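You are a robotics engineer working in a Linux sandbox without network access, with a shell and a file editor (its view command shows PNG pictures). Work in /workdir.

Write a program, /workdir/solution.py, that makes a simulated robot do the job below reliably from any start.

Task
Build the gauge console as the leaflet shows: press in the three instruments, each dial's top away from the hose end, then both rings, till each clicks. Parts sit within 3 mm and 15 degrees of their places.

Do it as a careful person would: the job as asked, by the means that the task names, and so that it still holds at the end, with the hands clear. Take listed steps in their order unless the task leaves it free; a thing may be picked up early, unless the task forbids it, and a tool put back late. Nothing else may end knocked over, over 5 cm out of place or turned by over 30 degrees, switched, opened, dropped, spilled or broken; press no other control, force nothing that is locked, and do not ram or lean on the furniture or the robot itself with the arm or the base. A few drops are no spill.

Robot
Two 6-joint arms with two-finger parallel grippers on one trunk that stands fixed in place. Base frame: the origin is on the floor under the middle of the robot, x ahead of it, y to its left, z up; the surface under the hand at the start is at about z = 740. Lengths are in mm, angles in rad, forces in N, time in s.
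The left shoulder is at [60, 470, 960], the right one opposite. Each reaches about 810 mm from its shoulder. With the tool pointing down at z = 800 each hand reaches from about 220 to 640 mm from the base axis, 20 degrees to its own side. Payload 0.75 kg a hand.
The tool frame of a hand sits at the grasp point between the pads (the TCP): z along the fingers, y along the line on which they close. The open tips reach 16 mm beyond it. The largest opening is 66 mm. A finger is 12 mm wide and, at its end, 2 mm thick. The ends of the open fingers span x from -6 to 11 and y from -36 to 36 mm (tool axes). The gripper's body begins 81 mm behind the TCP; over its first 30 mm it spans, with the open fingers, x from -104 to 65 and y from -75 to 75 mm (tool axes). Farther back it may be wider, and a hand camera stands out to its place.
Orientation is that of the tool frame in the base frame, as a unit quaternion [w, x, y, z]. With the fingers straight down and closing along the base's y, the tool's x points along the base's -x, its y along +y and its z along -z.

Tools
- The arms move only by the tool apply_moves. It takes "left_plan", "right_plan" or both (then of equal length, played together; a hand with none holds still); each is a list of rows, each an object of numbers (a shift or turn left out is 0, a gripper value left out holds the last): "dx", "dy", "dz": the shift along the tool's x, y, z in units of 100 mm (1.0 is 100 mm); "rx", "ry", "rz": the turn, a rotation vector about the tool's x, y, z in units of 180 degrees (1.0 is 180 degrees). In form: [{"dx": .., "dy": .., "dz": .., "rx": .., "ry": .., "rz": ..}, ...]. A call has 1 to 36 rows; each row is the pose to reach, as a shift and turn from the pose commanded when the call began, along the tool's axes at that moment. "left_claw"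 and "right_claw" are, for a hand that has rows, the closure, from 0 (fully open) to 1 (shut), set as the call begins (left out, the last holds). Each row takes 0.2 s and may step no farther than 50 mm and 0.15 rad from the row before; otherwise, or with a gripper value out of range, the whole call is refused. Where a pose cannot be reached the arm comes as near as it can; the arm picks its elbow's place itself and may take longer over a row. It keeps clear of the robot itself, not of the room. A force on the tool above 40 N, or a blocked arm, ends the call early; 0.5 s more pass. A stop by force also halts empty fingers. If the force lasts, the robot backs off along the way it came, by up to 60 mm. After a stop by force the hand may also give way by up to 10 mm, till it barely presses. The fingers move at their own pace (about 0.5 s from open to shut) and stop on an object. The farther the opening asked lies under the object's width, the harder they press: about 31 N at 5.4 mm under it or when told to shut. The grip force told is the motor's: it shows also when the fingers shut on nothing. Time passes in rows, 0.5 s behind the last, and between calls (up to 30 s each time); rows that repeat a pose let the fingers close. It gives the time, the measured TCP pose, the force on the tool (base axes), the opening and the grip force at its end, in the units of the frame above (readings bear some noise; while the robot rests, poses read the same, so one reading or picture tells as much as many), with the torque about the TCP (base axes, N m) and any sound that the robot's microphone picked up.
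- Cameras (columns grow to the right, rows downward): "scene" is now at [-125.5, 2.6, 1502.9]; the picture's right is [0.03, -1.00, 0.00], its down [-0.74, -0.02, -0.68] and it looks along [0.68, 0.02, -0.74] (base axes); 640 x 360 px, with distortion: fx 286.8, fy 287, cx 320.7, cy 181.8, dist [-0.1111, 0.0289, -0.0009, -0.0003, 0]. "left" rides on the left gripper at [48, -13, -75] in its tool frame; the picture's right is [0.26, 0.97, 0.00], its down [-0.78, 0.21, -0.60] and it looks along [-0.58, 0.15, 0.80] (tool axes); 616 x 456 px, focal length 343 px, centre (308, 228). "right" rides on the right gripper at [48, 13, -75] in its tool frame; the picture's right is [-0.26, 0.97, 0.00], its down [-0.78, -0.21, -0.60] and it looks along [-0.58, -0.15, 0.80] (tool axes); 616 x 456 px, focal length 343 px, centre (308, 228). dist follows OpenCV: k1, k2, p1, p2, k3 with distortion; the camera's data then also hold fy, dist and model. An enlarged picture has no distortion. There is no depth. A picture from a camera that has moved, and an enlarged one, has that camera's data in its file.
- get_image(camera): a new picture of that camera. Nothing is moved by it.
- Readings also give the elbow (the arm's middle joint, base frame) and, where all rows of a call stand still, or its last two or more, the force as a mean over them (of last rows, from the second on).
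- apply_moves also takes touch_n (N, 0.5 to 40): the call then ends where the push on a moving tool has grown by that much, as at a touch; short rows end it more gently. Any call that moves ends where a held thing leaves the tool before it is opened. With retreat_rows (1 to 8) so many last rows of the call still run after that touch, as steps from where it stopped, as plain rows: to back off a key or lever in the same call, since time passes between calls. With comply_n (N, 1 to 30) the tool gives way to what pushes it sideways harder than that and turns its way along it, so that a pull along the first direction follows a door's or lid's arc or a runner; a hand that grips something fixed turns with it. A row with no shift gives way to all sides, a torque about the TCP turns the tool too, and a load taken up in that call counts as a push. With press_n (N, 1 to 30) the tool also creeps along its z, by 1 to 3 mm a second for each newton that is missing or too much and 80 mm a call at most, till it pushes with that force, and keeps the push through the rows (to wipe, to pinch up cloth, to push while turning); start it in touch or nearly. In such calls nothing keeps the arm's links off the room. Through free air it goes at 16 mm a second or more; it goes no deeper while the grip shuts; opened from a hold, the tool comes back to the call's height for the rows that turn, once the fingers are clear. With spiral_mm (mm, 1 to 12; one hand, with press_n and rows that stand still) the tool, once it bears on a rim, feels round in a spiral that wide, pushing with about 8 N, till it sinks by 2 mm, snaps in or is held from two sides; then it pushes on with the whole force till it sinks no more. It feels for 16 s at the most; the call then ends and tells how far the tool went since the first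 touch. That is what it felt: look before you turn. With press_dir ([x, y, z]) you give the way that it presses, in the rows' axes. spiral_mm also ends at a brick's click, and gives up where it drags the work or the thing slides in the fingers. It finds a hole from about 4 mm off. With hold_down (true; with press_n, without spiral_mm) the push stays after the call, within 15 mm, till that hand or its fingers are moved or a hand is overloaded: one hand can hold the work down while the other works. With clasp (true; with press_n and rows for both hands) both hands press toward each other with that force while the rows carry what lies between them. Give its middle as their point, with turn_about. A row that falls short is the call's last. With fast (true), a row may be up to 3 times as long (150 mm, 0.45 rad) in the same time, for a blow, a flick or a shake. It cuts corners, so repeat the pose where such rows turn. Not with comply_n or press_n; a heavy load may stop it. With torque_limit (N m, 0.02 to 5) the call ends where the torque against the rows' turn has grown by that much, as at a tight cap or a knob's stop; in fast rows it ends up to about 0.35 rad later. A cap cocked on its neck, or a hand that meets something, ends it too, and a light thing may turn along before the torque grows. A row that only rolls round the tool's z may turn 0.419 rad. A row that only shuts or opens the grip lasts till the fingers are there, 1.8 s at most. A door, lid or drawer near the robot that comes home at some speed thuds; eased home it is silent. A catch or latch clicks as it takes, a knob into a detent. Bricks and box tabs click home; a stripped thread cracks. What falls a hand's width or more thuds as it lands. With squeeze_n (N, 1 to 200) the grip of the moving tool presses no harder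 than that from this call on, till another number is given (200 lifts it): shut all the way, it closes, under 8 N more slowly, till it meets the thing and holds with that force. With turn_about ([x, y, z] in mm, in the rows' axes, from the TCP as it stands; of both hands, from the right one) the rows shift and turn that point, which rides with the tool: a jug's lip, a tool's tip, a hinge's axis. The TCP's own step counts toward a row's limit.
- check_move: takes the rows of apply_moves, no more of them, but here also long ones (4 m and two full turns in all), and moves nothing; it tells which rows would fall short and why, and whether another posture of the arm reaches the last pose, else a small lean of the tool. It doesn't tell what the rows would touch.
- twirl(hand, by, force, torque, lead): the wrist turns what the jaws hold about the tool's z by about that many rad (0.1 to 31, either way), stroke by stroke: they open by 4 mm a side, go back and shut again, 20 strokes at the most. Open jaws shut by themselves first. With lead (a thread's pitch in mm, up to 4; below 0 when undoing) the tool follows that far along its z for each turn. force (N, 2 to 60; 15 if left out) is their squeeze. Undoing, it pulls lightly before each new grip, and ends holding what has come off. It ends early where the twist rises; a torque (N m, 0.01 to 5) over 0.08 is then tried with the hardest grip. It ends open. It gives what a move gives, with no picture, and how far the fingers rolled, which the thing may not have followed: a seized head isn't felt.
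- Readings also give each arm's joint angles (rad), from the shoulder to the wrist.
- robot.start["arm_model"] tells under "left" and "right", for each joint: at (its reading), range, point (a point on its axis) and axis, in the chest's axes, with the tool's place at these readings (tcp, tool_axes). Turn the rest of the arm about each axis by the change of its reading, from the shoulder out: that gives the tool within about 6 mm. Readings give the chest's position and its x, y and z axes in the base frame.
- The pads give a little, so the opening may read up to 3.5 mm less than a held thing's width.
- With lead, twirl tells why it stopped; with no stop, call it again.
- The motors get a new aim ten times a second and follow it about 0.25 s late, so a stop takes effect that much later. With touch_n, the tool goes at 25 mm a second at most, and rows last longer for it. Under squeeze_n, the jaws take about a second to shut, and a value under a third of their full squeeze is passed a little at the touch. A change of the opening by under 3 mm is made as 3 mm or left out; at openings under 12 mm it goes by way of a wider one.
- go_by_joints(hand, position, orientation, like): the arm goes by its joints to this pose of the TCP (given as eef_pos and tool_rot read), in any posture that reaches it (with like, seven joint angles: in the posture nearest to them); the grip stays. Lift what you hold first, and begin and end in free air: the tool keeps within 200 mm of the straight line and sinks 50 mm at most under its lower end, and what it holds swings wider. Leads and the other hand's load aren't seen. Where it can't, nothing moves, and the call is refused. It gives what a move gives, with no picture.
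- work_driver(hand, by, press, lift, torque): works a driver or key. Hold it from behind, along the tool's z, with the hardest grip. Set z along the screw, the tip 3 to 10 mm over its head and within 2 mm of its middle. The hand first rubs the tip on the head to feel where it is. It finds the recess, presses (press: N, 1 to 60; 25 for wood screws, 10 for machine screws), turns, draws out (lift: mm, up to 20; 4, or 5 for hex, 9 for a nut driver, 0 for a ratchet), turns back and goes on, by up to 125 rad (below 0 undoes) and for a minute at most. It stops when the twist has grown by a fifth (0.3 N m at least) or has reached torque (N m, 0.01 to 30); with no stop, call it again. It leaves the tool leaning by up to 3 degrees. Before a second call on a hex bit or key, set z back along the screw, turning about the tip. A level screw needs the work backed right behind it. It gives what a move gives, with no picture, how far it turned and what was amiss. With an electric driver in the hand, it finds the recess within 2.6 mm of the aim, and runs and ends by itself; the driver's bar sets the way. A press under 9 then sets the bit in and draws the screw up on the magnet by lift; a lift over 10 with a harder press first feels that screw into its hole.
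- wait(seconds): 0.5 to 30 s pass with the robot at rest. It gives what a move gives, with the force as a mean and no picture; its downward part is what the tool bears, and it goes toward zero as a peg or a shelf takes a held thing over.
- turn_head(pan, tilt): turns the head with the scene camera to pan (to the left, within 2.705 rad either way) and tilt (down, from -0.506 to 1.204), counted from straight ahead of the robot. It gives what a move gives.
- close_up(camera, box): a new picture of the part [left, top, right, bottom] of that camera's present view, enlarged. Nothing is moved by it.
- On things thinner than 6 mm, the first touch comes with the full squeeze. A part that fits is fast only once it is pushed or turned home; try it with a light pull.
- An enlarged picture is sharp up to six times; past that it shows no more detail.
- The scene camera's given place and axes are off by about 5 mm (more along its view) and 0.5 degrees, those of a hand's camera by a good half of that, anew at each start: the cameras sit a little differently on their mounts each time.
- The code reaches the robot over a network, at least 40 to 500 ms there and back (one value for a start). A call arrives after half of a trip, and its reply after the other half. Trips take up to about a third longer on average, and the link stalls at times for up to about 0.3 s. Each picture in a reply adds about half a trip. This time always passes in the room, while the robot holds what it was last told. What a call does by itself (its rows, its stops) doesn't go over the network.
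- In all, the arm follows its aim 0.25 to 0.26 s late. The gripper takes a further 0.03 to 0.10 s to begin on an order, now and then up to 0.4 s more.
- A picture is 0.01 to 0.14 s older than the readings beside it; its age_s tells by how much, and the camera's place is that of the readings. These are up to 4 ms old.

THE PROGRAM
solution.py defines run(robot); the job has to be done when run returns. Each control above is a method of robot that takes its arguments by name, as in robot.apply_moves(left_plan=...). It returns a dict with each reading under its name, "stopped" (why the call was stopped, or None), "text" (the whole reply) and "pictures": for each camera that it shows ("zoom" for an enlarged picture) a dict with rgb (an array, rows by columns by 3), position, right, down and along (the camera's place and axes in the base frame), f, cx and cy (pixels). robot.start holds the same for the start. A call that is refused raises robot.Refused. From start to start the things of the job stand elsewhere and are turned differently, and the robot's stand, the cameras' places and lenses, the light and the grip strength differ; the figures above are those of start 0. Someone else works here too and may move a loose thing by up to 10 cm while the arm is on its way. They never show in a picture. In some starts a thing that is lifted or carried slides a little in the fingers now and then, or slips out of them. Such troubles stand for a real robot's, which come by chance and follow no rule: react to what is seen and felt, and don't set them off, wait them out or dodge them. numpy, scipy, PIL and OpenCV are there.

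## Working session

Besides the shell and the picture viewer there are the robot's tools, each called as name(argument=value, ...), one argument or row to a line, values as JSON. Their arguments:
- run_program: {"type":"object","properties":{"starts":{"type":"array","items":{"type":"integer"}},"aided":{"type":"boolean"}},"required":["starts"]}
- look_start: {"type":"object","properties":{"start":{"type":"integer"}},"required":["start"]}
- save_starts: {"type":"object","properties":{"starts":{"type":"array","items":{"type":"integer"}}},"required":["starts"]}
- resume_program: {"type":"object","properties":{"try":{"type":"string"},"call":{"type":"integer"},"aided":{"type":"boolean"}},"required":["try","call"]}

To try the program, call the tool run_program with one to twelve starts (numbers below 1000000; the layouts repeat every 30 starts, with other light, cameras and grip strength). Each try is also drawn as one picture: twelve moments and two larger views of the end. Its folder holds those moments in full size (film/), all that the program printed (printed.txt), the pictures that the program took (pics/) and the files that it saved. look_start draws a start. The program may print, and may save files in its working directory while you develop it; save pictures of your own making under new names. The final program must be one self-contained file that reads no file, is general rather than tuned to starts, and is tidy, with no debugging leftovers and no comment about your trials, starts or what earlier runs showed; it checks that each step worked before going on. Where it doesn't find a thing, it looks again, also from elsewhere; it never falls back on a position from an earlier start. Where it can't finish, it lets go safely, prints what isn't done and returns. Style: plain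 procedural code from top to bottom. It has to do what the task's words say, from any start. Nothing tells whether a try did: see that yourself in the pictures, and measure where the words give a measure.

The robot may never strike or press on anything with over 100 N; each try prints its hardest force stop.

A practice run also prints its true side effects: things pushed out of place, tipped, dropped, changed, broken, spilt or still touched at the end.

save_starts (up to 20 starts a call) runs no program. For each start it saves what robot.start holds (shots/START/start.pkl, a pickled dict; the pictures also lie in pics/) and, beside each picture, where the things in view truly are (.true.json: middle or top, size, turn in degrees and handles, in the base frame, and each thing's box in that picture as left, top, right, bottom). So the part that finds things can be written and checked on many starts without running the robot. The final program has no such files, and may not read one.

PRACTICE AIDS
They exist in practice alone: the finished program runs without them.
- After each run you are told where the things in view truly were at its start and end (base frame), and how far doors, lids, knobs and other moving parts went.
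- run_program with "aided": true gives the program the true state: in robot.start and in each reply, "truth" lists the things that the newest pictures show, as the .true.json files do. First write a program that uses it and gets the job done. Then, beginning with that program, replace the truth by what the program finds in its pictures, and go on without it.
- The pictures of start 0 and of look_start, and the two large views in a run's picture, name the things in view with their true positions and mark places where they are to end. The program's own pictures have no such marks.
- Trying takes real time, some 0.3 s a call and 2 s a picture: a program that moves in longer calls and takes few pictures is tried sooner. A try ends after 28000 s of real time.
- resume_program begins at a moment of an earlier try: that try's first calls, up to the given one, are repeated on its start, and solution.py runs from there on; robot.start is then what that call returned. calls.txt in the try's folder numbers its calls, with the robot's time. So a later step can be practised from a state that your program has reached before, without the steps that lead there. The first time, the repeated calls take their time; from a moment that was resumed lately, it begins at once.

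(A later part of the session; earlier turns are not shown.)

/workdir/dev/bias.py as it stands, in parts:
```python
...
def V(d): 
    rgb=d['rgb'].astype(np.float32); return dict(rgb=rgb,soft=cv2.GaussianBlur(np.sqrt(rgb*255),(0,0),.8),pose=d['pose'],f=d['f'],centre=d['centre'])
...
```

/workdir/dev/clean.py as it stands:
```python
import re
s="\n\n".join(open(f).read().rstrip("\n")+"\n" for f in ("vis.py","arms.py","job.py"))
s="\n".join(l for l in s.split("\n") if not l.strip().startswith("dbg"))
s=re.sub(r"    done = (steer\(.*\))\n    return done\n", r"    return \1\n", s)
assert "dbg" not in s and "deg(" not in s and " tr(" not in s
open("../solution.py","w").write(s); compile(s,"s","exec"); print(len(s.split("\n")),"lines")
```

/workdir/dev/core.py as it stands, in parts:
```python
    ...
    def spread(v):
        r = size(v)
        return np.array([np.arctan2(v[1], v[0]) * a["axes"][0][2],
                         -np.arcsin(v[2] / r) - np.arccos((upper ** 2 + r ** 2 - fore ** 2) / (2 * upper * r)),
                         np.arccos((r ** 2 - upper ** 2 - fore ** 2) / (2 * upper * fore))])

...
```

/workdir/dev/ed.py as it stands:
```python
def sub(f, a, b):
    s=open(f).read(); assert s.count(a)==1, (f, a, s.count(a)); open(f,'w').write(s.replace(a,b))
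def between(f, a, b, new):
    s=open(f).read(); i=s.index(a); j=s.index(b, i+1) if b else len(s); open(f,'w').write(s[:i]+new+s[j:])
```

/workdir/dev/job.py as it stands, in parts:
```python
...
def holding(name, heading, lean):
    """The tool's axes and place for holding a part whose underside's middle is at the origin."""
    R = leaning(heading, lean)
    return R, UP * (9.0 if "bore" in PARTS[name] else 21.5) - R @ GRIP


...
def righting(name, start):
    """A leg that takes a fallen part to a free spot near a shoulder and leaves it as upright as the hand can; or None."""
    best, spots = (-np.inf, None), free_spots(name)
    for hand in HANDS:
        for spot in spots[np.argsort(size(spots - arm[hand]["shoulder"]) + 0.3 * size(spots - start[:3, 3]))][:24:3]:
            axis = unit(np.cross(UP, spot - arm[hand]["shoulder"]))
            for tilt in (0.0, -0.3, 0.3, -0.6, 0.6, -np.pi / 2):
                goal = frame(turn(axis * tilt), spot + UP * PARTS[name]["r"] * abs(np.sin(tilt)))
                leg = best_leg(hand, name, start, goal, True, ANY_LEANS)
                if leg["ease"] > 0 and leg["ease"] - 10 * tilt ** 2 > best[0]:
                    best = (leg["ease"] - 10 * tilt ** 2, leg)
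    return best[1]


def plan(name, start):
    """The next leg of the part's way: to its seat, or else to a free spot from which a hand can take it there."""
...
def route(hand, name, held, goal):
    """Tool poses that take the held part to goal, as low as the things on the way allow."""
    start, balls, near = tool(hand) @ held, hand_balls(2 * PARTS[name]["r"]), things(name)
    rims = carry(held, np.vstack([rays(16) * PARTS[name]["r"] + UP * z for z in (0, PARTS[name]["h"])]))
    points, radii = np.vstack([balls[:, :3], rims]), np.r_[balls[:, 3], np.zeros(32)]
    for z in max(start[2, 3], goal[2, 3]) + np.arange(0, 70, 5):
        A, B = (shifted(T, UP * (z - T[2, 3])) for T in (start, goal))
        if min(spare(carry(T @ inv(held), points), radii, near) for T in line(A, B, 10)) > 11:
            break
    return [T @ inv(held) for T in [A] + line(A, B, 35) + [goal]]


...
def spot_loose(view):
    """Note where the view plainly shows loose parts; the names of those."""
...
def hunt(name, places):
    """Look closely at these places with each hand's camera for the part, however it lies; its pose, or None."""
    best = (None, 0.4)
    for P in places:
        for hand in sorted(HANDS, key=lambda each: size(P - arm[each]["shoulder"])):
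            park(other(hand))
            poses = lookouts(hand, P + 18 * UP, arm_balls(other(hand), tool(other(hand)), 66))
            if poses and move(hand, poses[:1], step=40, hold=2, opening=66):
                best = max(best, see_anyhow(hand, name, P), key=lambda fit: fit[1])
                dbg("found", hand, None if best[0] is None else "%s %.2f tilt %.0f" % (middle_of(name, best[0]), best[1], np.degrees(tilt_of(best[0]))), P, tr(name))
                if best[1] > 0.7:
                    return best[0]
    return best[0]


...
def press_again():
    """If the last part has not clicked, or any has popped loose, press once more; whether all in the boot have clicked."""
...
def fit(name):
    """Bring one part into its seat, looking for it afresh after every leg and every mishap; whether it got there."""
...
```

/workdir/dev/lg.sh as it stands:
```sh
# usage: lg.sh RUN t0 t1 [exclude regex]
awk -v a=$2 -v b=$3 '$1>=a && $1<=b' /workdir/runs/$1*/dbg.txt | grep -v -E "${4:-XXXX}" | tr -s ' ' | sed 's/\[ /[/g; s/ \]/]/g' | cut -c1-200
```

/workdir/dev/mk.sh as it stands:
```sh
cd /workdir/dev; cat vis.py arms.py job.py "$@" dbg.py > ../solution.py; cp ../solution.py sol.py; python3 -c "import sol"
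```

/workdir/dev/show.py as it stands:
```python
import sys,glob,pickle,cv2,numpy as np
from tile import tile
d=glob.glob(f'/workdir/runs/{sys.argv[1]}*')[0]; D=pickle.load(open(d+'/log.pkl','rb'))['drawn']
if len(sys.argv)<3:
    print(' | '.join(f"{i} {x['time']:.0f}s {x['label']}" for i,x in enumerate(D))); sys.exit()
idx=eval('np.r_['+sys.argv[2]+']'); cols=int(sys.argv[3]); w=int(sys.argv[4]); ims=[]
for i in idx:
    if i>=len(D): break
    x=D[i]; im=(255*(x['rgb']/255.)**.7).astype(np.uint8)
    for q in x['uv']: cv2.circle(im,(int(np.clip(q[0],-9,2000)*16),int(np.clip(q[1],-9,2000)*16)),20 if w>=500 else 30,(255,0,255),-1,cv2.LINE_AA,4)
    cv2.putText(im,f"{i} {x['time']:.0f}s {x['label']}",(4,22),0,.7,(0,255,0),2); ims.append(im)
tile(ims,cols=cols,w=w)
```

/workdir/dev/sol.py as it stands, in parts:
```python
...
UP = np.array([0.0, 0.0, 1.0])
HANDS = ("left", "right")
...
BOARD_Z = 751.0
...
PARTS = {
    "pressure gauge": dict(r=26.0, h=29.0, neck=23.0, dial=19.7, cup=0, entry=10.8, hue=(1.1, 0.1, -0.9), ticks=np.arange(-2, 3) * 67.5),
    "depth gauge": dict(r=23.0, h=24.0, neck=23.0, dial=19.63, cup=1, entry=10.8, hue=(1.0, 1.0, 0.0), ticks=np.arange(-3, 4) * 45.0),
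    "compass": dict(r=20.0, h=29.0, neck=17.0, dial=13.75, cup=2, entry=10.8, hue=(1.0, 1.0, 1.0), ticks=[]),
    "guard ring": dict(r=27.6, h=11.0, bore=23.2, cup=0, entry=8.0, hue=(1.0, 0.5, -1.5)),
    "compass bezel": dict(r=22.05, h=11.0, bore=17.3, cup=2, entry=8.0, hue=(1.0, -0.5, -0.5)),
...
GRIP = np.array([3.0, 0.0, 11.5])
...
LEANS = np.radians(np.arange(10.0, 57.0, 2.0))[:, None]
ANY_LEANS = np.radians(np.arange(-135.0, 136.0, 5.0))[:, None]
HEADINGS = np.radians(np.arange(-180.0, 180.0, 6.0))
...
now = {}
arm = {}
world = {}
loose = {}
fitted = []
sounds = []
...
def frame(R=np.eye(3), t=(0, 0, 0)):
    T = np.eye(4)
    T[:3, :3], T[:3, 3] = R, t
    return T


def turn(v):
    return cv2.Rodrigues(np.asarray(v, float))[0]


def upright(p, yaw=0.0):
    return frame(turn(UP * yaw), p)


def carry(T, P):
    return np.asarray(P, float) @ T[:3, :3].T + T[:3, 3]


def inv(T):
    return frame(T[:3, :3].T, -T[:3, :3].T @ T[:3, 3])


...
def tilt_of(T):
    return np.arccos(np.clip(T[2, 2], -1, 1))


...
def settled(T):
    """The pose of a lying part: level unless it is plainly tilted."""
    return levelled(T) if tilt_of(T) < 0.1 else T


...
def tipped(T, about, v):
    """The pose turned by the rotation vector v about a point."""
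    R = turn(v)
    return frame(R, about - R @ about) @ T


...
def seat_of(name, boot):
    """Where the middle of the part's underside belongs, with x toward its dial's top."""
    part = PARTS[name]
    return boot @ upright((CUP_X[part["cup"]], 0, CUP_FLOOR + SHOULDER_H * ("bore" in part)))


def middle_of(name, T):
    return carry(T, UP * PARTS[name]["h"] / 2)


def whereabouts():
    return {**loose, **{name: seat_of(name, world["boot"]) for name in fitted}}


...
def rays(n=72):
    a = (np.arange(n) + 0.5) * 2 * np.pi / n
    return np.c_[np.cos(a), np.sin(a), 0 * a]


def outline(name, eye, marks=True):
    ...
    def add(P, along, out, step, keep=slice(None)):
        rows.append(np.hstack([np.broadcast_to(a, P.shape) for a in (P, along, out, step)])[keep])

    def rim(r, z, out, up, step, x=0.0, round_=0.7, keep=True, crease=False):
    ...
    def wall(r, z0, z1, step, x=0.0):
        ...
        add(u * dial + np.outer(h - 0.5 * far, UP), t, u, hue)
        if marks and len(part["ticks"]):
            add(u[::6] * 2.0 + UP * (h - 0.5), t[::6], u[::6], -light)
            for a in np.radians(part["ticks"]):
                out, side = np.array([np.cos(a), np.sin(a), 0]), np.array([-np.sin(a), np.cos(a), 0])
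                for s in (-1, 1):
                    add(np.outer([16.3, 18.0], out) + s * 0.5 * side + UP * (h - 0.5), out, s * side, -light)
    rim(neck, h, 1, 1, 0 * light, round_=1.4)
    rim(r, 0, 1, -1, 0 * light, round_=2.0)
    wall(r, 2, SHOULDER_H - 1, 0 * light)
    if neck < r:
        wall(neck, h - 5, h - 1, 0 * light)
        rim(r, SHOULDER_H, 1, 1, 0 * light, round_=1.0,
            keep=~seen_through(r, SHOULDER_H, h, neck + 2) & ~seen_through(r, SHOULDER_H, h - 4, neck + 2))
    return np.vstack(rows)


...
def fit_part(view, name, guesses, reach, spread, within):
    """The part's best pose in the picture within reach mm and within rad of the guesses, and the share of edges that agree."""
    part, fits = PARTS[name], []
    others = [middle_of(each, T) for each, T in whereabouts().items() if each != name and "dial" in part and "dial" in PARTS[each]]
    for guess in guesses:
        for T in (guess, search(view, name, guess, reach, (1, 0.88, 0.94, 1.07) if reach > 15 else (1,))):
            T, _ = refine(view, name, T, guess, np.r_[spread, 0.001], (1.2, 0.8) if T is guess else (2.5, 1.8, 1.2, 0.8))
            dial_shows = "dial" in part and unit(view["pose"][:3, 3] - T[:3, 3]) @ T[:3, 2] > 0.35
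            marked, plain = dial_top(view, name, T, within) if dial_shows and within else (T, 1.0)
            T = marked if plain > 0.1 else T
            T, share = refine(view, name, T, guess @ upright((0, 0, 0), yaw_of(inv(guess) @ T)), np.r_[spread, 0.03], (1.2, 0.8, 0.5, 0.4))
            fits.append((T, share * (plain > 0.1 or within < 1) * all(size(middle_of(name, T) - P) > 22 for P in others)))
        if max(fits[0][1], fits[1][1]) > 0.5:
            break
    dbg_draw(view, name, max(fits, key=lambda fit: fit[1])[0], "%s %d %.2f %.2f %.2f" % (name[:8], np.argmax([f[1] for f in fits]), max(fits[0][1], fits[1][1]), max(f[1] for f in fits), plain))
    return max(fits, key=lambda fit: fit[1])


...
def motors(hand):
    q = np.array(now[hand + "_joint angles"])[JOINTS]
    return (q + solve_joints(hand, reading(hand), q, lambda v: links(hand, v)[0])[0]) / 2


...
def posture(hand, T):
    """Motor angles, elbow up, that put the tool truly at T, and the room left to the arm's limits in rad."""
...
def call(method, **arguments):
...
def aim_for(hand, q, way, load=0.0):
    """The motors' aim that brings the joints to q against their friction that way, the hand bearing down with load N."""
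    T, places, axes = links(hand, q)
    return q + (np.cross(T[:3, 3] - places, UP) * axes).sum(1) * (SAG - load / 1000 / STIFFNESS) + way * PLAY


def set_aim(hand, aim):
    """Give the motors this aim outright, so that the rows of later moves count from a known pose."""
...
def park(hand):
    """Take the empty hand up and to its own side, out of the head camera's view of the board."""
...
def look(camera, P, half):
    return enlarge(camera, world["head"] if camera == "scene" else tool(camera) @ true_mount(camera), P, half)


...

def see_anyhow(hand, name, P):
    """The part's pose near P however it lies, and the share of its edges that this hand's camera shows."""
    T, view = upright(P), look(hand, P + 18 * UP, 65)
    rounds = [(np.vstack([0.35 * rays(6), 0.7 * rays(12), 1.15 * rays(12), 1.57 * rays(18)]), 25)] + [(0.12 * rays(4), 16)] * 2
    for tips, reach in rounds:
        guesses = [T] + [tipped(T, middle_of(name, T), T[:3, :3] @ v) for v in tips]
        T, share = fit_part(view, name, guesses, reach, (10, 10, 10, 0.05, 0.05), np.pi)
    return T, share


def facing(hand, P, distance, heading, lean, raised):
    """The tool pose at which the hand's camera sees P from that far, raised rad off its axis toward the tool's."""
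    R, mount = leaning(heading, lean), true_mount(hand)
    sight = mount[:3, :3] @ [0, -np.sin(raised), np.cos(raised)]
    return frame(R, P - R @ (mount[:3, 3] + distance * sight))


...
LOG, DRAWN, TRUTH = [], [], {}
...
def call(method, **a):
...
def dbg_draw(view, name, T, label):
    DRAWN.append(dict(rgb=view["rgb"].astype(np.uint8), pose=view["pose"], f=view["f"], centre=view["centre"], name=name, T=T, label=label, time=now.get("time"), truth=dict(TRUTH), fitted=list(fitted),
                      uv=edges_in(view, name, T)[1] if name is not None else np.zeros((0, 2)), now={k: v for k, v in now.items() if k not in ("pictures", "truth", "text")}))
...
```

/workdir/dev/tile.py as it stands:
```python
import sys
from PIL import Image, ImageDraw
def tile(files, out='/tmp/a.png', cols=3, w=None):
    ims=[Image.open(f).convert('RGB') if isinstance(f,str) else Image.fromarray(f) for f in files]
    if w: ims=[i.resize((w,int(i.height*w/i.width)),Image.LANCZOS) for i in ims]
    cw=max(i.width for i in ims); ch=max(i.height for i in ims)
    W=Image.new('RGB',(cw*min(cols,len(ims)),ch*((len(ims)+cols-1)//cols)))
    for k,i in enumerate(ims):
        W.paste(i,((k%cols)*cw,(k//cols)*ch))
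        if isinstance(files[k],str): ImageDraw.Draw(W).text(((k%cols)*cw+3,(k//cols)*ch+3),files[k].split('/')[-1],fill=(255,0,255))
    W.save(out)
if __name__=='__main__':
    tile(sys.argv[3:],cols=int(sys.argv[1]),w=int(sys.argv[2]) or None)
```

View /workdir/runs/026_start41/film.png

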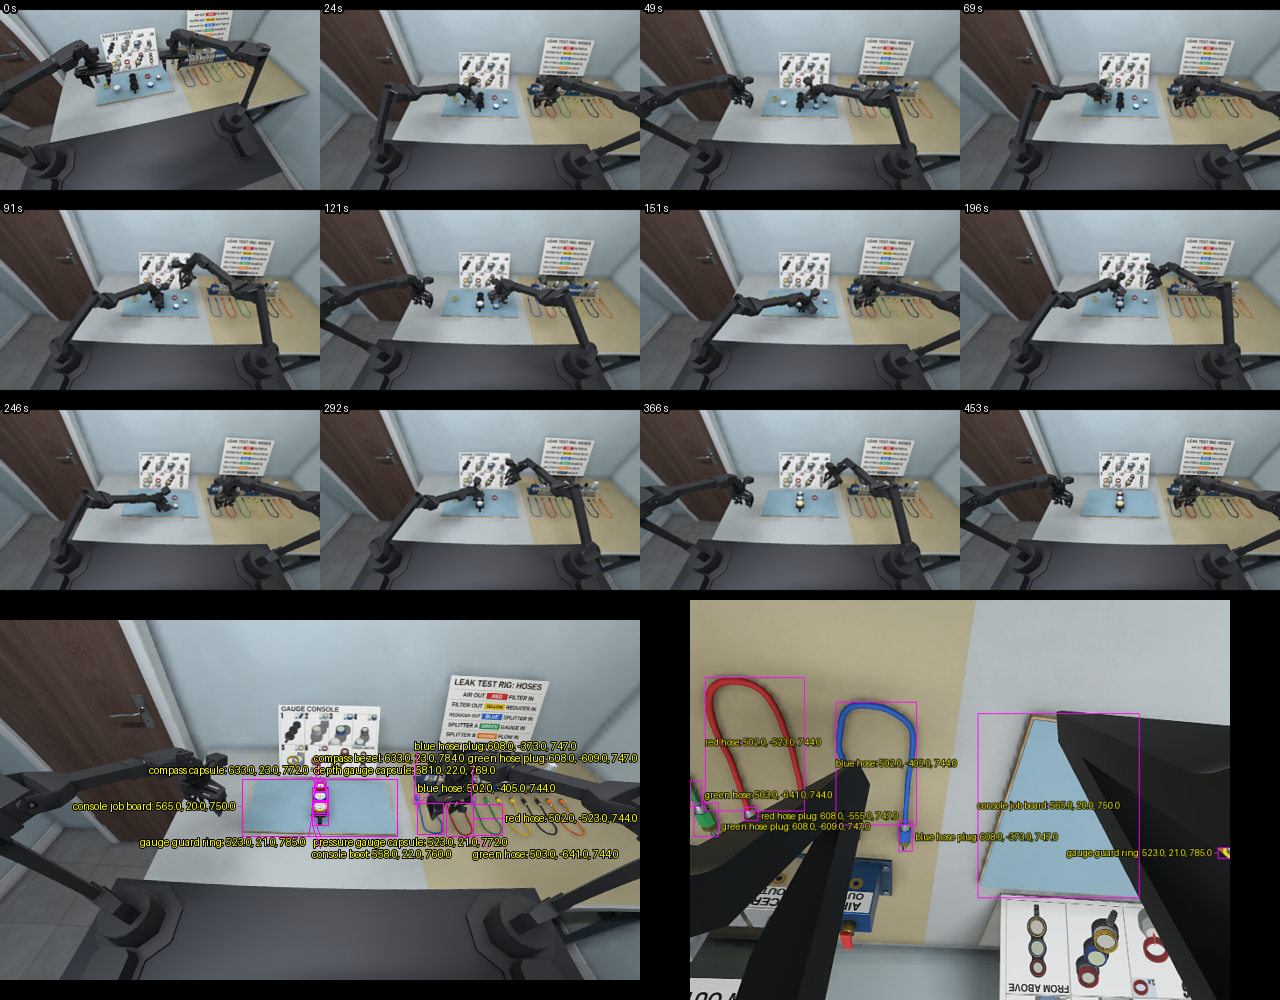

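View /tmp/a.png

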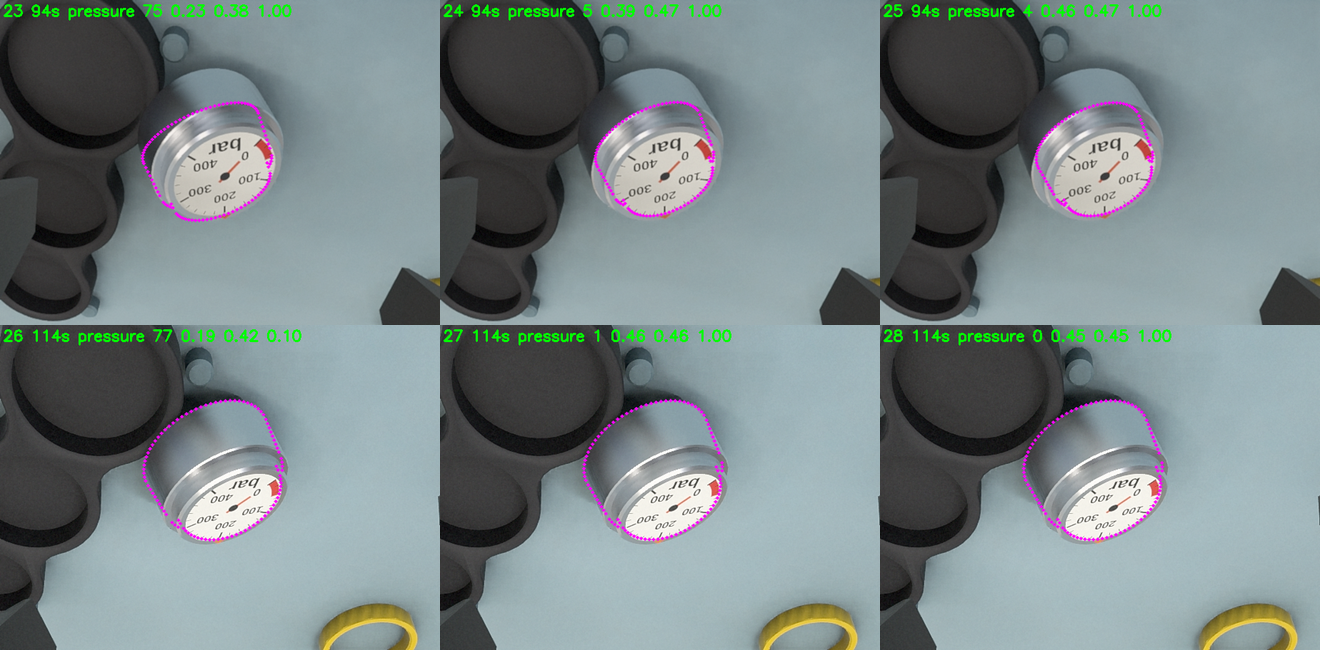

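```bash
cd /workdir/dev; cat bias.py | head -20; sh mk.sh; cp ../solution.py /dev/null; python3 clean.py; cat > t_any.py <<'E'
import sol as S,time,pickle,sys
from sol import *
from bias import V
np.set_printoptions(precision=0,suppress=True,linewidth=200)
P=pickle.load(open('../runs/025_start30/log.pkl','rb')); world.update(P['world']); arm.update(P['arm']); n='pressure gauge'
for i in (23,26):
    d=P['drawn'][i]; fitted[:]=d['fitted']; loose.clear(); v=V(d); print(d['truth'][n])
    c=np.array(d['truth'][n]['centre'])-[525,20,751]+world['boot'][:3,3]
    T0=upright(c-14.5*UP)
    for v3 in 0.42*rays(12):
        g=tipped(T0,c,v3); T,sh=fit_part(v,n,[g],15,(10,10,10,.05,.05),np.pi)
        print(v3*57,middle_of(n,T)-c,'%.2f tilt %.0f'%(sh,np.degrees(tilt_of(T))),DRAWN[-1]['label'])
E
python3 t_any.py; sh lg.sh 025_start30 80 120 "mv"
```

```text
"""bias.py GLOB : watcher's estimate of the held part relative to the seat, minus truth, in view axes"""
import sys,pickle,glob,numpy as np,cv2
import sol as S
from sol import *
np.set_printoptions(precision=1,suppress=True,linewidth=200)
def V(d): 
    rgb=d['rgb'].astype(np.float32); return dict(rgb=rgb,soft=cv2.GaussianBlur(np.sqrt(rgb*255),(0,0),.8),pose=d['pose'],f=d['f'],centre=d['centre'])
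def cases(pat):
    for f in sorted(sum([glob.glob('../runs/%s/log.pkl'%p) for p in pat.split(',')],[])):
        P=pickle.load(open(f,'rb')); D=P['drawn']; L=P['log']; boot=ref=None
        for i,d in enumerate(D):
            if d['name']=='boot': boot=d; ref=None; continue
            if boot is None or d['name'] not in PARTS or size(d['pose'][:3,3]-boot['pose'][:3,3])>0.5: continue
            if d['name'] in d['fitted']: ref=d; continue
            tb=[x for m,a,r in L if r.get('time',1e9)<=d['time'] for x in r.get('truth',[]) or [] if x['name']=='console boot']
            if not tb or d['name'] not in d['truth']: continue
            yield f,P,d,boot,ref,tb[-1]
if __name__=='__main__':
    R={}
    for f,P,d,boot,ref,tb in cases(sys.argv[1]):
1257 lines
{'name': 'pressure gauge capsule', 'centre': [529.0, 75.0, 774.0], 'size': [52.0, 52.0, 29.0], 'yaw': -66.0, 'tilt': 24, 'foot_top_z': [747.0, 802.0]}
[23.  6.  0.] [-0. -2. -0.] 0.27 tilt 23 pressure 1 0.27 0.27 0.20
[17. 17.  0.] [ 1. -2.  0.] 0.20 tilt 24 pressure 1 0.20 0.20 0.54
[ 6. 23.  0.] [ 1. -0. -1.] 0.18 tilt 23 pressure 0 0.18 0.18 0.35
[-6. 23.  0.] [ 1. -2.  1.] 0.18 tilt 26 pressure 1 0.18 0.18 0.24
[-17.  17.   0.] [-0. -0.  1.] 0.21 tilt 25 pressure 1 0.21 0.21 0.13
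[-23.   6.   0.] [-1.  0.  1.] 0.73 tilt 24 pressure 1 0.73 0.73 0.56
[-23.  -6.   0.] [-1.  0.  1.] 0.72 tilt 24 pressure 1 0.72 0.72 0.54
[-17. -17.   0.] [-1. -0.  1.] 0.23 tilt 23 pressure 0 0.23 0.23 0.41
[ -6. -23.   0.] [0. 0. 0.] 0.23 tilt 24 pressure 0 0.23 0.23 0.12
[  6. -23.   0.] [-0.  0.  0.] 0.19 tilt 23 pressure 0 0.19 0.19 0.39
[ 17. -17.   0.] [ 1.  0. -1.] 0.20 tilt 25 pressure 0 0.20 0.20 0.69
[23. -6.  0.] [-1. -3. -1.] 0.22 tilt 23 pressure 1 0.22 0.22 0.14
{'name': 'pressure gauge capsule', 'centre': [529.0, 75.0, 774.0], 'size': [52.0, 52.0, 29.0], 'yaw': -66.0, 'tilt': 24, 'foot_top_z': [747.0, 802.0]}
[23.  6.  0.] [ 0. -0. -1.] 0.23 tilt 23 pressure 0 0.23 0.23 0.43
[17. 17.  0.] [ 2. -3. -1.] 0.25 tilt 25 pressure 1 0.25 0.25 0.27
[ 6. 23.  0.] [-4.  2. -6.] 0.16 tilt 24 pressure 1 0.16 0.16 0.29
[-6. 23.  0.] [ 0.  0. -1.] 0.00 tilt 24 pressure 0 0.00 0.00 0.04
[-17.  17.   0.] [ 3.  1. -3.] 0.21 tilt 23 pressure 1 0.21 0.21 0.11
[-23.   6.   0.] [-0. -0. -0.] 0.68 tilt 24 pressure 1 0.68 0.68 0.55
[-23.  -6.   0.] [ 3.  3. -6.] 0.35 tilt 23 pressure 1 0.35 0.35 0.54
[-17. -17.   0.] [-0. -0. -3.] 0.25 tilt 23 pressure 1 0.25 0.25 0.43
[ -6. -23.   0.] [-3. -2. -1.] 0.20 tilt 26 pressure 1 0.20 0.20 0.15
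[  6. -23.   0.] [-3. -2.  0.] 0.20 tilt 22 pressure 1 0.20 0.20 0.23
[ 17. -17.   0.] [ 1.  0. -3.] 0.20 tilt 23 pressure 1 0.20 0.20 0.78
[23. -6.  0.] [ 2.  2. -4.] 0.22 tilt 25 pressure 0 0.22 0.22 0.29
 83.4 DROP pressure gauge 49.56 T[529 75 774] -66 24
 88.7 spots [('pressure ', [532, 84], 0.59), ('depth gau', [510, -96], 0.79), ('compass', [562, -171], 0.76), ('guard rin', [583, 228], 0.95), ('compass b', [604, -90], 0.94)]
 93.5 found left [555.51 89.1 729.22] 0.47 tilt 93 [532.24 83.76 751.] T[529 75 774] -66 24
 114.1 found right [555.51 89.1 729.22] 0.47 tilt 93 [532.24 83.76 751.] T[529 75 774] -66 24
```

```bash
cd /workdir/dev; python3 show.py 025_start34 91,92,95 3 440; cat > hunts.py <<'E'
import pickle,glob,numpy as np
def hunts():
    """first view of each see_anyhow in staged-drop runs"""
    for f in sorted(glob.glob('../runs/025_*/log.pkl')+glob.glob('../runs/027_*/log.pkl')):
        P=pickle.load(open(f,'rb')); D=P['drawn']; seen=set()
        for i,d in enumerate(D[:-2]):
            if d['name'] in d['truth'] and all(D[i+k]['time']==d['time'] and D[i+k]['name']==d['name'] and (D[i+k]['pose']==d['pose']).all() for k in (1,2)) and not (D[i-1]['pose']==d['pose']).all():
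                key=(d['name'],tuple(d['truth'][d['name']]['centre']),tuple((d['pose'][:3,3]/30).round()))
                if key not in seen: seen.add(key); yield f,P,i,d
if __name__=='__main__':
    for f,P,i,d in hunts(): print(f[8:19],i,d['name'],d['truth'][d['name']]['centre'],d['truth'][d['name']].get('tilt'),P['drawn'][i+2]['label'])
E
python3 hunts.py
```

```text
025_start30 23 pressure gauge [529.0, 75.0, 774.0] 24 pressure 4 0.46 0.47 1.00
025_start30 26 pressure gauge [529.0, 75.0, 774.0] 24 pressure 0 0.45 0.45 1.00
025_start30 29 pressure gauge [529.0, 75.0, 774.0] 24 pressure 3 0.43 0.46 1.00
025_start30 32 pressure gauge [529.0, 75.0, 774.0] 24 pressure 5 0.49 0.55 1.00
025_start30 62 pressure gauge [529.0, 75.0, 774.0] 24 pressure 4 0.44 0.46 1.00
025_start30 65 pressure gauge [529.0, 75.0, 774.0] 24 pressure 4 0.36 0.38 1.00
025_start30 79 pressure gauge [529.0, 75.0, 774.0] 24 pressure 1 0.38 0.38 1.00
025_start30 82 pressure gauge [529.0, 75.0, 774.0] 24 pressure 0 0.50 0.50 1.00
025_start30 107 pressure gauge [529.0, 75.0, 774.0] 24 pressure 0 0.43 0.43 1.00
025_start30 122 pressure gauge [529.0, 75.0, 774.0] 24 pressure 7 0.47 0.50 1.00
025_start30 128 pressure gauge [529.0, 75.0, 774.0] 24 pressure 2 0.47 0.52 1.00
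025_start32 22 pressure gauge [532.0, 63.0, 778.0] 40 pressure 1 0.72 0.72 0.53
025_start32 71 depth gauge [585.0, 14.0, 780.0] 28 depth ga 0 0.76 0.76 1.09
025_start32 109 compass [627.0, 4.0, 783.0] 0 compass 1 0.82 0.82 0.68
025_start34 31 pressure gauge [535.0, 37.0, 783.0] 0 pressure 0 0.71 0.71 0.63
025_start34 54 depth gauge [570.0, -41.0, 774.0] 90 depth ga 1 0.89 0.89 1.00
025_start34 92 compass [620.0, -46.0, 765.0] 180 compass 3 0.34 0.36 1.00
025_start34 95 compass [620.0, -46.0, 765.0] 180 compass 0 0.40 0.40 1.00
025_start34 98 compass [620.0, -46.0, 765.0] 180 compass 9 0.14 0.22 1.00
025_start34 101 compass [620.0, -46.0, 765.0] 180 compass 0 0.18 0.18 1.00
025_start34 104 compass [620.0, -46.0, 765.0] 180 compass 7 0.39 0.41 1.00
025_start34 241 compass [620.0, -46.0, 765.0] 180 compass 1 0.56 0.56 1.00
025_start36 22 pressure gauge [526.0, 40.0, 783.0] 0 pressure 0 0.66 0.66 0.62
025_start36 25 pressure gauge [526.0, 40.0, 783.0] 0 pressure 1 0.75 0.75 0.67
025_start36 33 pressure gauge [526.0, 41.0, 783.0] 0 pressure 0 0.72 0.72 0.62
025_start36 56 depth gauge [574.0, 7.0, 782.0] 16 depth ga 0 0.62 0.62 0.96
025_start36 59 depth gauge [574.0, 7.0, 782.0] 16 depth ga 0 0.73 0.73 1.06
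025_start36 97 compass [634.0, 20.0, 780.0] 37 compass 1 0.75 0.75 0.67
025_start36 107 compass [637.0, 20.0, 778.0] 25 compass 1 0.87 0.87 0.70
025_start37 37 depth gauge [571.0, 1.0, 781.0] 0 depth ga 1 0.72 0.72 1.01
025_start37 81 guard ring [540.0, 61.0, 774.0] 43 guard ri 1 0.64 0.64 1.00
025_start37 84 guard ring [540.0, 61.0, 774.0] 43 guard ri 0 0.54 0.54 1.00
025_start37 87 guard ring [540.0, 61.0, 774.0] 43 guard ri 0 0.00 0.00 1.00
025_start37 90 guard ring [540.0, 61.0, 774.0] 43 guard ri 7 0.07 0.08 1.00
```

View /tmp/a.png

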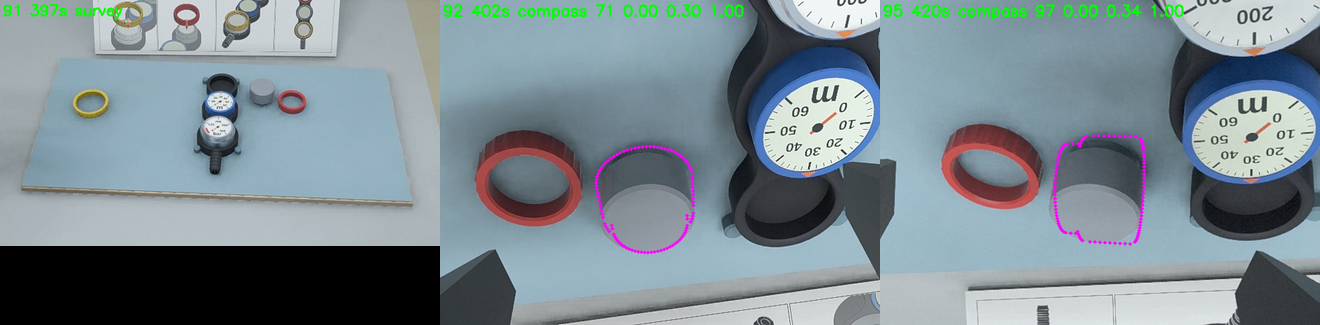

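```bash
cd /workdir/dev; python3 - <<'E'
from ed import *
sub('vis.py','''    rim(r, 0, 1, -1, 0 * light, round_=2.0)
    wall(r, 2,''','''    rim(r, 0, 1, -1, 0 * light, round_=2.0)
    rim(r, 0, 1, -1, 0 * light, round_=1.0, crease=True)
    wall(r, 2,''')
sub('vis.py','''def whereabouts():
    return {**loose, **{name: seat_of(name, world["boot"]) for name in fitted}}
''','''def rims_of(name, T):
    return carry(T, np.vstack([rays(16) * PARTS[name]["r"] + UP * z for z in (0, PARTS[name]["h"])]))


def whereabouts():
    return {**loose, **{name: seat_of(name, world["boot"]) for name in fitted}}
''')
sub('job.py','''    rims = carry(held, np.vstack([rays(16) * PARTS[name]["r"] + UP * z for z in (0, PARTS[name]["h"])]))
    points, radii = np.vstack([balls[:, :3], rims]), np.r_[balls[:, 3], np.zeros(32)]
''','''    points, radii = np.vstack([balls[:, :3], rims_of(name, held)]), np.r_[balls[:, 3], np.zeros(32)]
''')
between('arms.py','def see_anyhow','def facing','''def see_anyhow(hand, name, P):
    """The part's pose near P however it lies, and the share of its edges that this hand's camera shows."""
    fits, view = [(upright(P), 0.0)], look(hand, P + 18 * UP, 65)
    every_way = np.vstack([0.35 * rays(6), 0.7 * rays(12), 1.1 * rays(14), 1.57 * rays(18), np.pi * rays(1)])
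    for tips, reach, kept in ((every_way, 25, 4), (0.17 * rays(4), 16, 2), (0.09 * rays(4), 8, 1)):
        guesses = [tipped(T, middle_of(name, T), T[:3, :3] @ v) for T, _ in fits for v in [np.zeros(3), *tips]]
        fits = [fit_part(view, name, [T], reach, (10, 10, 10, 0.15, 0.15), np.pi) for T in guesses]
        fits = [(T, share * (-8 < rims_of(name, T)[:, 2].min() - BOARD_Z < 36)) for T, share in fits]
        fits = sorted(fits, key=lambda fit: -fit[1])[:kept]
    dbg_draw(view, name, fits[0][0], "ANY %.2f" % fits[0][1])
    return fits[0]


''')
sub('vis.py','''    dbg_draw(view, name, max(fits, key=lambda fit: fit[1])[0], "%s %d''','''    dbg_fit(spread, view, name, max(fits, key=lambda fit: fit[1])[0], "%s %d''')
open('dbg.py','a').write('''def dbg_fit(spread, *a):
    if spread[3] < 0.1: dbg_draw(*a)
''')
E
sh mk.sh; python3 clean.py; cat > t_any.py <<'E'
import sol as S,time,pickle,sys,re
from sol import *
from bias import V
from hunts import hunts
np.set_printoptions(precision=0,suppress=True,linewidth=200)
cnt={}
for j,(f,P,i,d) in enumerate(hunts()):
    if j%2!=int(sys.argv[1]): continue
    n=d['name']; t=d['truth'][n]; k=(f,n,tuple(t['centre'])); cnt[k]=cnt.get(k,0)+1
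    if cnt[k]>2: continue
    world.update(P['world']); arm.update(P['arm']); fitted[:]=d['fitted']; loose.clear(); v=V(d)
    c=np.array(t['centre'])-[525,20,751]+world['boot'][:3,3]
    L=[l for l in open(f.replace('log.pkl','dbg.txt')) if ' found ' in l and abs(float(l.split()[0])-d['time'])<3]
    p=np.array(re.findall(r'\[([^\]]*)\]',L[0])[-2].split(),float)
    S.look=lambda *a: v; t0=time.time(); T,sh=see_anyhow('left',n,p)
    print(f[8:19],i,n,'P off',(p-c)[:2],'err',middle_of(n,T)-c,'%.2f tilt %.0f/%s'%(sh,np.degrees(tilt_of(T)),t.get('tilt')),'%.0fs'%(time.time()-t0),flush=True)
E
export OMP_NUM_THREADS=1; (python3 t_any.py 0 > /tmp/o0 & python3 t_any.py 1 > /tmp/o1; wait); sort /tmp/o0 /tmp/o1
```

```text
1263 lines
025_start30 23 pressure gauge P off [6. 5.] err [-1.  0.  1.] 0.75 tilt 24/24 19s
025_start30 26 pressure gauge P off [6. 5.] err [ 0. -0. -0.] 0.68 tilt 24/24 19s
025_start30 29 pressure gauge P off [-18.   0.] err [-1.  0.  1.] 0.70 tilt 24/24 18s
025_start30 32 pressure gauge P off [-18.   0.] err [ 0. -0.  0.] 0.77 tilt 24/24 18s
025_start32 109 compass P off [11.  1.] err [-0. -0.  1.] 0.84 tilt 1/0 16s
025_start32 22 pressure gauge P off [16. -2.] err [-0. -1.  1.] 0.72 tilt 40/40 16s
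025_start32 71 depth gauge P off [25.  3.] err [-0.  1.  1.] 0.81 tilt 28/28 14s
025_start34 101 compass P off [-116.  -53.] err [-84. -27.  34.] 0.22 tilt 84/180 14s
025_start34 31 pressure gauge P off [23. -1.] err [ 0. -0.  1.] 0.77 tilt 0/0 16s
025_start34 54 depth gauge P off [-15.  -1.] err [-1. -1. -0.] 0.91 tilt 90/90 15s
025_start34 92 compass P off [-22.   6.] err [ 1. -2. -1.] 0.79 tilt 178/180 18s
025_start34 95 compass P off [-22.   6.] err [ 0. -1. -1.] 0.75 tilt 178/180 17s
025_start34 98 compass P off [-116.  -53.] err [-81. -36.  42.] 0.18 tilt 35/180 17s
025_start36 107 compass P off [ 5. -1.] err [-1.  1.  1.] 0.89 tilt 25/25 17s
025_start36 22 pressure gauge P off [23. -0.] err [-0. -0.  1.] 0.69 tilt 0/0 13s
025_start36 25 pressure gauge P off [23. -0.] err [ 0. -0.  0.] 0.77 tilt 1/0 17s
025_start36 33 pressure gauge P off [21. -1.] err [-1.  0.  1.] 0.70 tilt 0/0 18s
025_start36 56 depth gauge P off [14.  3.] err [-1.  1.  1.] 0.70 tilt 16/16 17s
025_start36 59 depth gauge P off [14.  3.] err [ 0.  0. -0.] 0.73 tilt 16/16 16s
025_start36 97 compass P off [ 8. -1.] err [ 0.  0. -0.] 0.76 tilt 37/37 17s
025_start37 37 depth gauge P off [15.  1.] err [-2. -0.  2.] 0.72 tilt 0/0 16s
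025_start37 81 guard ring P off [-13.   6.] err [-1. -0.  3.] 0.66 tilt 43/43 17s
025_start37 84 guard ring P off [-13.   6.] err [-1. -0.  1.] 0.76 tilt 43/43 17s
025_start37 87 guard ring P off [ 47. 162.] err [ 47. 162. -17.] 0.00 tilt 0/43 16s
025_start37 90 guard ring P off [ 47. 162.] err [ 43. 180.   3.] 0.05 tilt 28/43 16s
```

```bash
cd /workdir/dev; python3 - <<'E'
from ed import *
sub('vis.py','np.arange(-135.0, 136.0, 5.0)','np.arange(-175.0, 181.0, 5.0)')
sub('job.py','''    return R, UP * (9.0 if "bore" in PARTS[name] else 21.5) - R @ GRIP''','''    height = 9.0 if "bore" in PARTS[name] else np.where(abs(lean) < 1.1, 21.5, 12.0)[..., None]
    return R, UP * height - R @ GRIP''')
sub('job.py','''            for tilt in (0.0, -0.3, 0.3, -0.6, 0.6, -np.pi / 2):''','''            for tilt in (0.0, -0.3, 0.3, -0.6, 0.6, -np.pi / 2, np.pi / 2):''')
sub('job.py','''                if leg["ease"] > 0 and leg["ease"] - 10 * tilt ** 2 > best[0]:
                    best = (leg["ease"] - 10 * tilt ** 2, leg)''','''                score = leg["ease"] - 10 * tilt ** 2 - 20 * (tilt > 1)
                if leg["ease"] > 0 and score > best[0]:
                    best = (score, leg)''')
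sub('job.py','best = (None, 0.4)','best = (None, 0.5)')
E
sh mk.sh; python3 clean.py; grep -n -E "^ *(39[0-9]|40[0-9])" ../runs/025_start34/calls.txt | head -3; awk 'NR<4' ../runs/025_start34/calls.txt | cut -c1-200; sh lg.sh 025_start34 380 400 mv;  grep -E "39[0-9]\.[0-9]" ../runs/025_start34/calls.txt | cut -c1-120 | head
cat > t_up.py <<'E'
import sol as S,time,pickle,sys,re
from sol import *
from bias import V
np.set_printoptions(precision=0,suppress=True,linewidth=200)
P=pickle.load(open('../runs/025_start34/log.pkl','rb')); world.update(P['world']); arm.update(P['arm']); n='compass'
fitted[:]=P['drawn'][92]['fitted']; spot_loose(V(P['drawn'][91]))
T=frame(turn([3.1,0.1,0]),np.array([620,-46,780.])-[525,20,751]+world['boot'][:3,3])
for k in range(4):
    t0=time.time(); leg=plan(n,settled(T))
    if leg is None: print(None); break
    T=leg['goal']; print(leg['hand'],'%.0f'%leg['ease'],T[:3,3],'axis',T[:3,2]*10,'lean %.0f'%np.degrees(np.arccos(-leg['held'][2,2])),['%.2f'%posture(leg['hand'],leg[k]@inv(leg['held']))[1] for k in ('start','goal')],'%.0fs'%(time.time()-t0),leg['home'])
    if leg['home']: break
E
python3 t_up.py
```

```text
1265 lines
390:390 1181.1 s apply_moves
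391:391 1181.4 s close_up
392:392 1197.9 s go_by_joints
1 1.5 s go_by_joints
2 3.8 s go_by_joints
3 5.2 s turn_head
 382.6 boot by watcher [-1.6 -0.7 -0.34 -0.11 -0. -1.48]
 391.3 DROP compass 47.22 T[620 -46 765] 165 180
 397.1 spots [('compass', [699, 216], 0.22), ('guard rin', [590, 222], 0.95), ('compass b', [606, -97], 0.95)]
228 391.3 s apply_moves
229 392.6 s apply_moves
230 394.7 s go_by_joints
231 397.1 s go_by_joints
232 397.2 s close_up
right 8 [ 467. -220.  771.] axis [-9. -5.  0.] lean 125 ['0.08', '0.05'] 3s False
right 12 [ 467. -220.  762.] axis [-5. -3.  8.] lean 65 ['0.19', '0.12'] 3s False
right 18 [ 487. -160.  757.] axis [-2. -2. 10.] lean 25 ['0.64', '0.31'] 3s False
right 19 [ 487. -220.  757.] axis [-3. -1. 10.] lean 15 ['0.45', '0.55'] 3s False
```

```bash
cd /workdir/dev; cat > mkres.py <<'E'
"""mkres.py RUN_startN time : hook that resumes with the state of that try"""
import sys,pickle,base64,zlib,glob,numpy as np
P=pickle.load(open(glob.glob('../runs/%s*/log.pkl'%sys.argv[1])[0],'rb')); t=float(sys.argv[2])
D=[d for d in P['drawn'] if d['time']<=t]
sv=[d for d in D if d['label']=='survey'][-2]
w={k:v for k,v in P['world'].items() if k!='before'}
st=pickle.load(open(glob.glob('../shots/*/start.pkl')[0],'rb'))
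pics={k:dict(f=p['f'],cx=p['cx'],cy=p['cy'],shape=np.array(p['rgb']).shape) for k,p in st['pictures'].items()}
blob=base64.b64encode(zlib.compress(pickle.dumps(dict(arm=P['arm'],world=w,fitted=D[-1]['fitted'],pics=pics,sv={k:sv[k] for k in ('rgb','pose','f','centre')})))).decode()
open('e12.py','w').write('''

def run(given):
    import base64, zlib, pickle
    global robot
    robot = given
    S = pickle.loads(zlib.decompress(base64.b64decode("%s")))
    now.update(robot.start); arm.update(S["arm"]); world.update(S["world"]); fitted[:] = S["fitted"]; sounds[:] = ["snap"] * len(fitted)
    robot.start["pictures"] = {k: call("get_image", camera=k)["pictures"][k] for k in ("scene", "left", "right")}
    d = S["sv"]; rgb = d["rgb"].astype(np.float32); v = dict(rgb=rgb, soft=cv2.GaussianBlur(np.sqrt(rgb * 255), (0, 0), .8), pose=d["pose"], f=d["f"], centre=d["centre"])
    spot_loose(v); world["before"] = (v, dict(loose))
    for hand in HANDS:
        arm[hand]["parked"] = False; set_aim(hand, aim_for(hand, motors(hand), 0))
    for _ in range(15):
        if not press_again() or len(fitted) == len(PARTS) or not fit(next(name for name in PARTS if name not in fitted)):
            break
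    for hand in HANDS:
        park(hand)
    print(fitted, sounds)
''' % blob)
print(D[-1]['fitted'],len(blob))
E
python3 mkres.py 025_start34 393; sh mk.sh e12.py
```

```text
['pressure gauge', 'depth gauge'] 494624
```

resume_program(
  try="025_start34",
  call=229,
  aided=true,
)

```text
start 34: the program ran to its end; ended at 751 s after 191 calls; force stops 0; side effects: none; picture: runs/027_start34/film.png
truly, at the start (base frame, mm): pressure gauge capsule middle [530.0, 145.0, 765.0], turned -40.0 degrees; depth gauge capsule middle [510.0, -100.0, 763.0], turned -155.0 degrees; compass capsule middle [565.0, -175.0, 765.0], turned -60.0 degrees; gauge guard ring middle [590.0, 225.0, 756.0], turned 90.0 degrees; compass bezel middle [610.0, -95.0, 756.0], turned 90.0 degrees; console boot middle [560.0, 20.0, 760.0], turned -90.0 degrees; yellow hose middle [502.0, -759.0, 744.0]; console job board middle [565.0, 20.0, 750.0], turned -90.0 degrees; green hose middle [503.0, -641.0, 744.0]; black hose middle [503.0, -877.0, 744.0]; red hose middle [502.0, -523.0, 744.0]; yellow hose plug middle [608.0, -727.0, 747.0], turned -90.0 degrees; green hose plug middle [608.0, -673.0, 747.0], turned -90.0 degrees; yellow hose plug middle [608.0, -791.0, 747.0], turned -90.0 degrees; green hose plug middle [608.0, -609.0, 747.0], turned -90.0 degrees; black hose plug middle [608.0, -845.0, 747.0], turned -90.0 degrees
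truly, at the end (base frame, mm): pressure gauge capsule middle [524.0, 21.0, 772.0], turned -89.0 degrees; depth gauge capsule middle [582.0, 21.0, 769.0], turned -90.0 degrees; compass capsule middle [634.0, 22.0, 772.0], turned -91.0 degrees; gauge guard ring middle [524.0, 21.0, 785.0], turned 72.0 degrees; compass bezel middle [634.0, 22.0, 784.0], turned 69.0 degrees; blue hose middle [502.0, -405.0, 744.0]; red hose middle [502.0, -523.0, 744.0]; blue hose plug middle [608.0, -373.0, 747.0], turned -90.0 degrees; red hose plug middle [608.0, -555.0, 747.0], turned -90.0 degrees; green hose middle [503.0, -641.0, 744.0]; green hose plug middle [608.0, -609.0, 747.0], turned -90.0 degrees; console boot middle [559.0, 21.0, 760.0], turned -90.0 degrees; console job board middle [565.0, 20.0, 750.0], turned -90.0 degrees
['pressure gauge', 'depth gauge', 'compass', 'guard ring', 'compass bezel'] ['snap', 'snap', 'snap', 'snap', 'snap']
```

```bash
cd /workdir/dev; python3 sm.py 027; sh lg.sh 027_start34 390 560 "mv|slide|sink|bear" | head -50; python3 clean.py
```

```text
34  Fr | Crs@404 h..g Fr | Crs@461 h..g | Crs@508 h..g | Cl@537 h..ga----i1(S 24.2 r0.02) | Gl@606 h..gaa---i3(S 17.6 r0.23) | Brs@663 h..g | Bl@692 h..ga---i3(S 21.3 r0.06) | t=750.9 cpu 62.97
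 392.6 spots [('compass', [504, -100], 0.81), ('guard rin', [590, 222], 0.95), ('compass b', [606, -97], 0.95)]
 400.1 spots [('compass', [699, 216], 0.22), ('guard rin', [590, 222], 0.96), ('compass b', [606, -97], 0.95)]
 404.6 found right [621.65 -48.94 764.66] 0.76 tilt 178 [598.97 -41.89 751.] T[620 -46 765] 165 180
 404.6 PLAN compass right stage ease 4.8 lean 125 [621.11 -48.86 779.15] [467.27 -220.22 771.] 163 -77
 430.9 hover [-1.31 -0.44 0.51 2.41 1.08 0.08] T[620 -46 765] 165 180
 434.6 part [619.53 -48.66 779.26] yaw -37 tilt 178.0 off [-3.42 -15.15 10.43] T[620 -46 765] 165 180
 437.1 part [619.92 -48.87 780.09] yaw -52 tilt 177.9 off [0.05 0.73 0.86] T[620 -46 765] 165 180
 439.2 width 38.60 33.20
 440.7 grip by right [0.26 0.19 -0.15 0.14 0.12 0.] from planned [-0.09 0.96 0.88 0.12 -0.12 -0.07]
 440.7 spots [('compass', [699, 216], 0.17), ('guard rin', [590, 222], 0.94), ('compass b', [608, -96], 0.2)]
 448.2 grip by right [-0.12 0.51 -0.68 -0.03 0.06 2.54] from planned [-0.35 0.16 0.71 -0.74 2.27 -0.07]
 458.1 spots [('compass', [699, 215], 0.22), ('guard rin', [590, 222], 0.95), ('compass b', [606, -97], 0.95)]
 461.6 found right [454.83 -229.05 770.52] 0.79 tilt 90 [441.47 -220.39 751.] T[456 -228 771] 122 90
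 461.6 PLAN compass right stage ease 11.7 lean 70 [467.14 -221.39 770.53] [467.27 -220.22 762.29] -161 -113
 485.3 hover [0.31 0.29 0.69 0.41 0.36 -0.17] T[456 -228 771] 122 90
 488.2 part [467.15 -221.42 770.89] yaw -162 tilt 90.0 off [-5.33 -2.64 16.29] T[456 -228 771] 122 90
 490.7 part [467.3 -221.4 771.29] yaw -162 tilt 90.0 off [0.4 -0.94 -0.23] T[456 -228 771] 122 90
 492.7 width 38.30 33.00
 494.0 grip by right [0.48 0.01 0.2 -0. 0.01 -0.22] from planned [-0.7 0.1 0.16 -0.1 0.12 -0.]
 494.0 spots [('compass', [612, -267], 0.34), ('guard rin', [590, 222], 0.95), ('compass b', [606, -97], 0.95)]
 499.2 grip by right [0. -0. -0.06 0.02 0.04 0.03] from planned [-0.67 0.08 0.11 -0.16 0.13 -0.]
 508.0 spots [('compass', [468, -219], 0.81), ('guard rin', [590, 222], 0.95), ('compass b', [606, -97], 0.95)]
 508.0 PLAN compass right stage ease 17.3 lean 10 [468.99 -220.63 751.] [467.27 -120.22 751.] -111 -42
 514.2 hover [-0.85 0.72 0.26 0.25 0.16 -0.49] T[470 -218 765] 158 0
 516.9 part [468.1 -220.37 751.07] yaw -111 tilt 0.4 off [-4.25 -0.34 15.48] T[470 -218 765] 158 0
 519.2 part [468.09 -219.94 751.36] yaw -111 tilt 0.5 off [0.55 0.71 -0.04] T[470 -218 765] 158 0
 521.3 width 38.30 33.00
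 522.8 grip by right [1.05 -0.13 -0.25 0.07 0.25 -0.] from planned [0.44 -0.84 -0.14 -0.17 0.06 0.1]
 522.8 spots [('compass', [699, 216], 0.21), ('guard rin', [590, 222], 0.95), ('compass b', [606, -97], 0.95)]
 528.7 grip by right [0.07 -0.04 -0.04 -0.03 -0.01 -0.] from planned [0.52 -0.82 -0.18 -0.18 0.03 0.1]
 537.5 spots [('compass', [468, -123], 0.79), ('guard rin', [590, 222], 0.95), ('compass b', [606, -97], 0.95)]
 537.5 PLAN compass left home ease 7.3 lean 52 [467.64 -122.33 751.] [635.96 17.47 757.3] -44 -0
 544.3 hover [-1.27 0.23 0.84 0.22 0.09 -0.52] T[468 -120 765] -133 0
 547.9 part [466.84 -123.23 751.48] yaw -44 tilt 0.2 off [-3.87 14.88 13.92] T[468 -120 765] -133 0
 550.6 part [466.32 -123.46 751.58] yaw -44 tilt 0.3 off [-0.13 -0.14 0.61] T[468 -120 765] -133 0
 552.9 width 38.30 32.80
 554.4 grip by left [-0.01 -0.4 0.05 0.02 0.14 0.] from planned [0.16 -0.24 -0.12 -0.05 0.15 -0.04]
 554.4 spots [('compass', [482, -129], 0.58), ('guard rin', [593, 224], 0.72), ('compass b', [488, -148], 0.01)]
1265 lines
```

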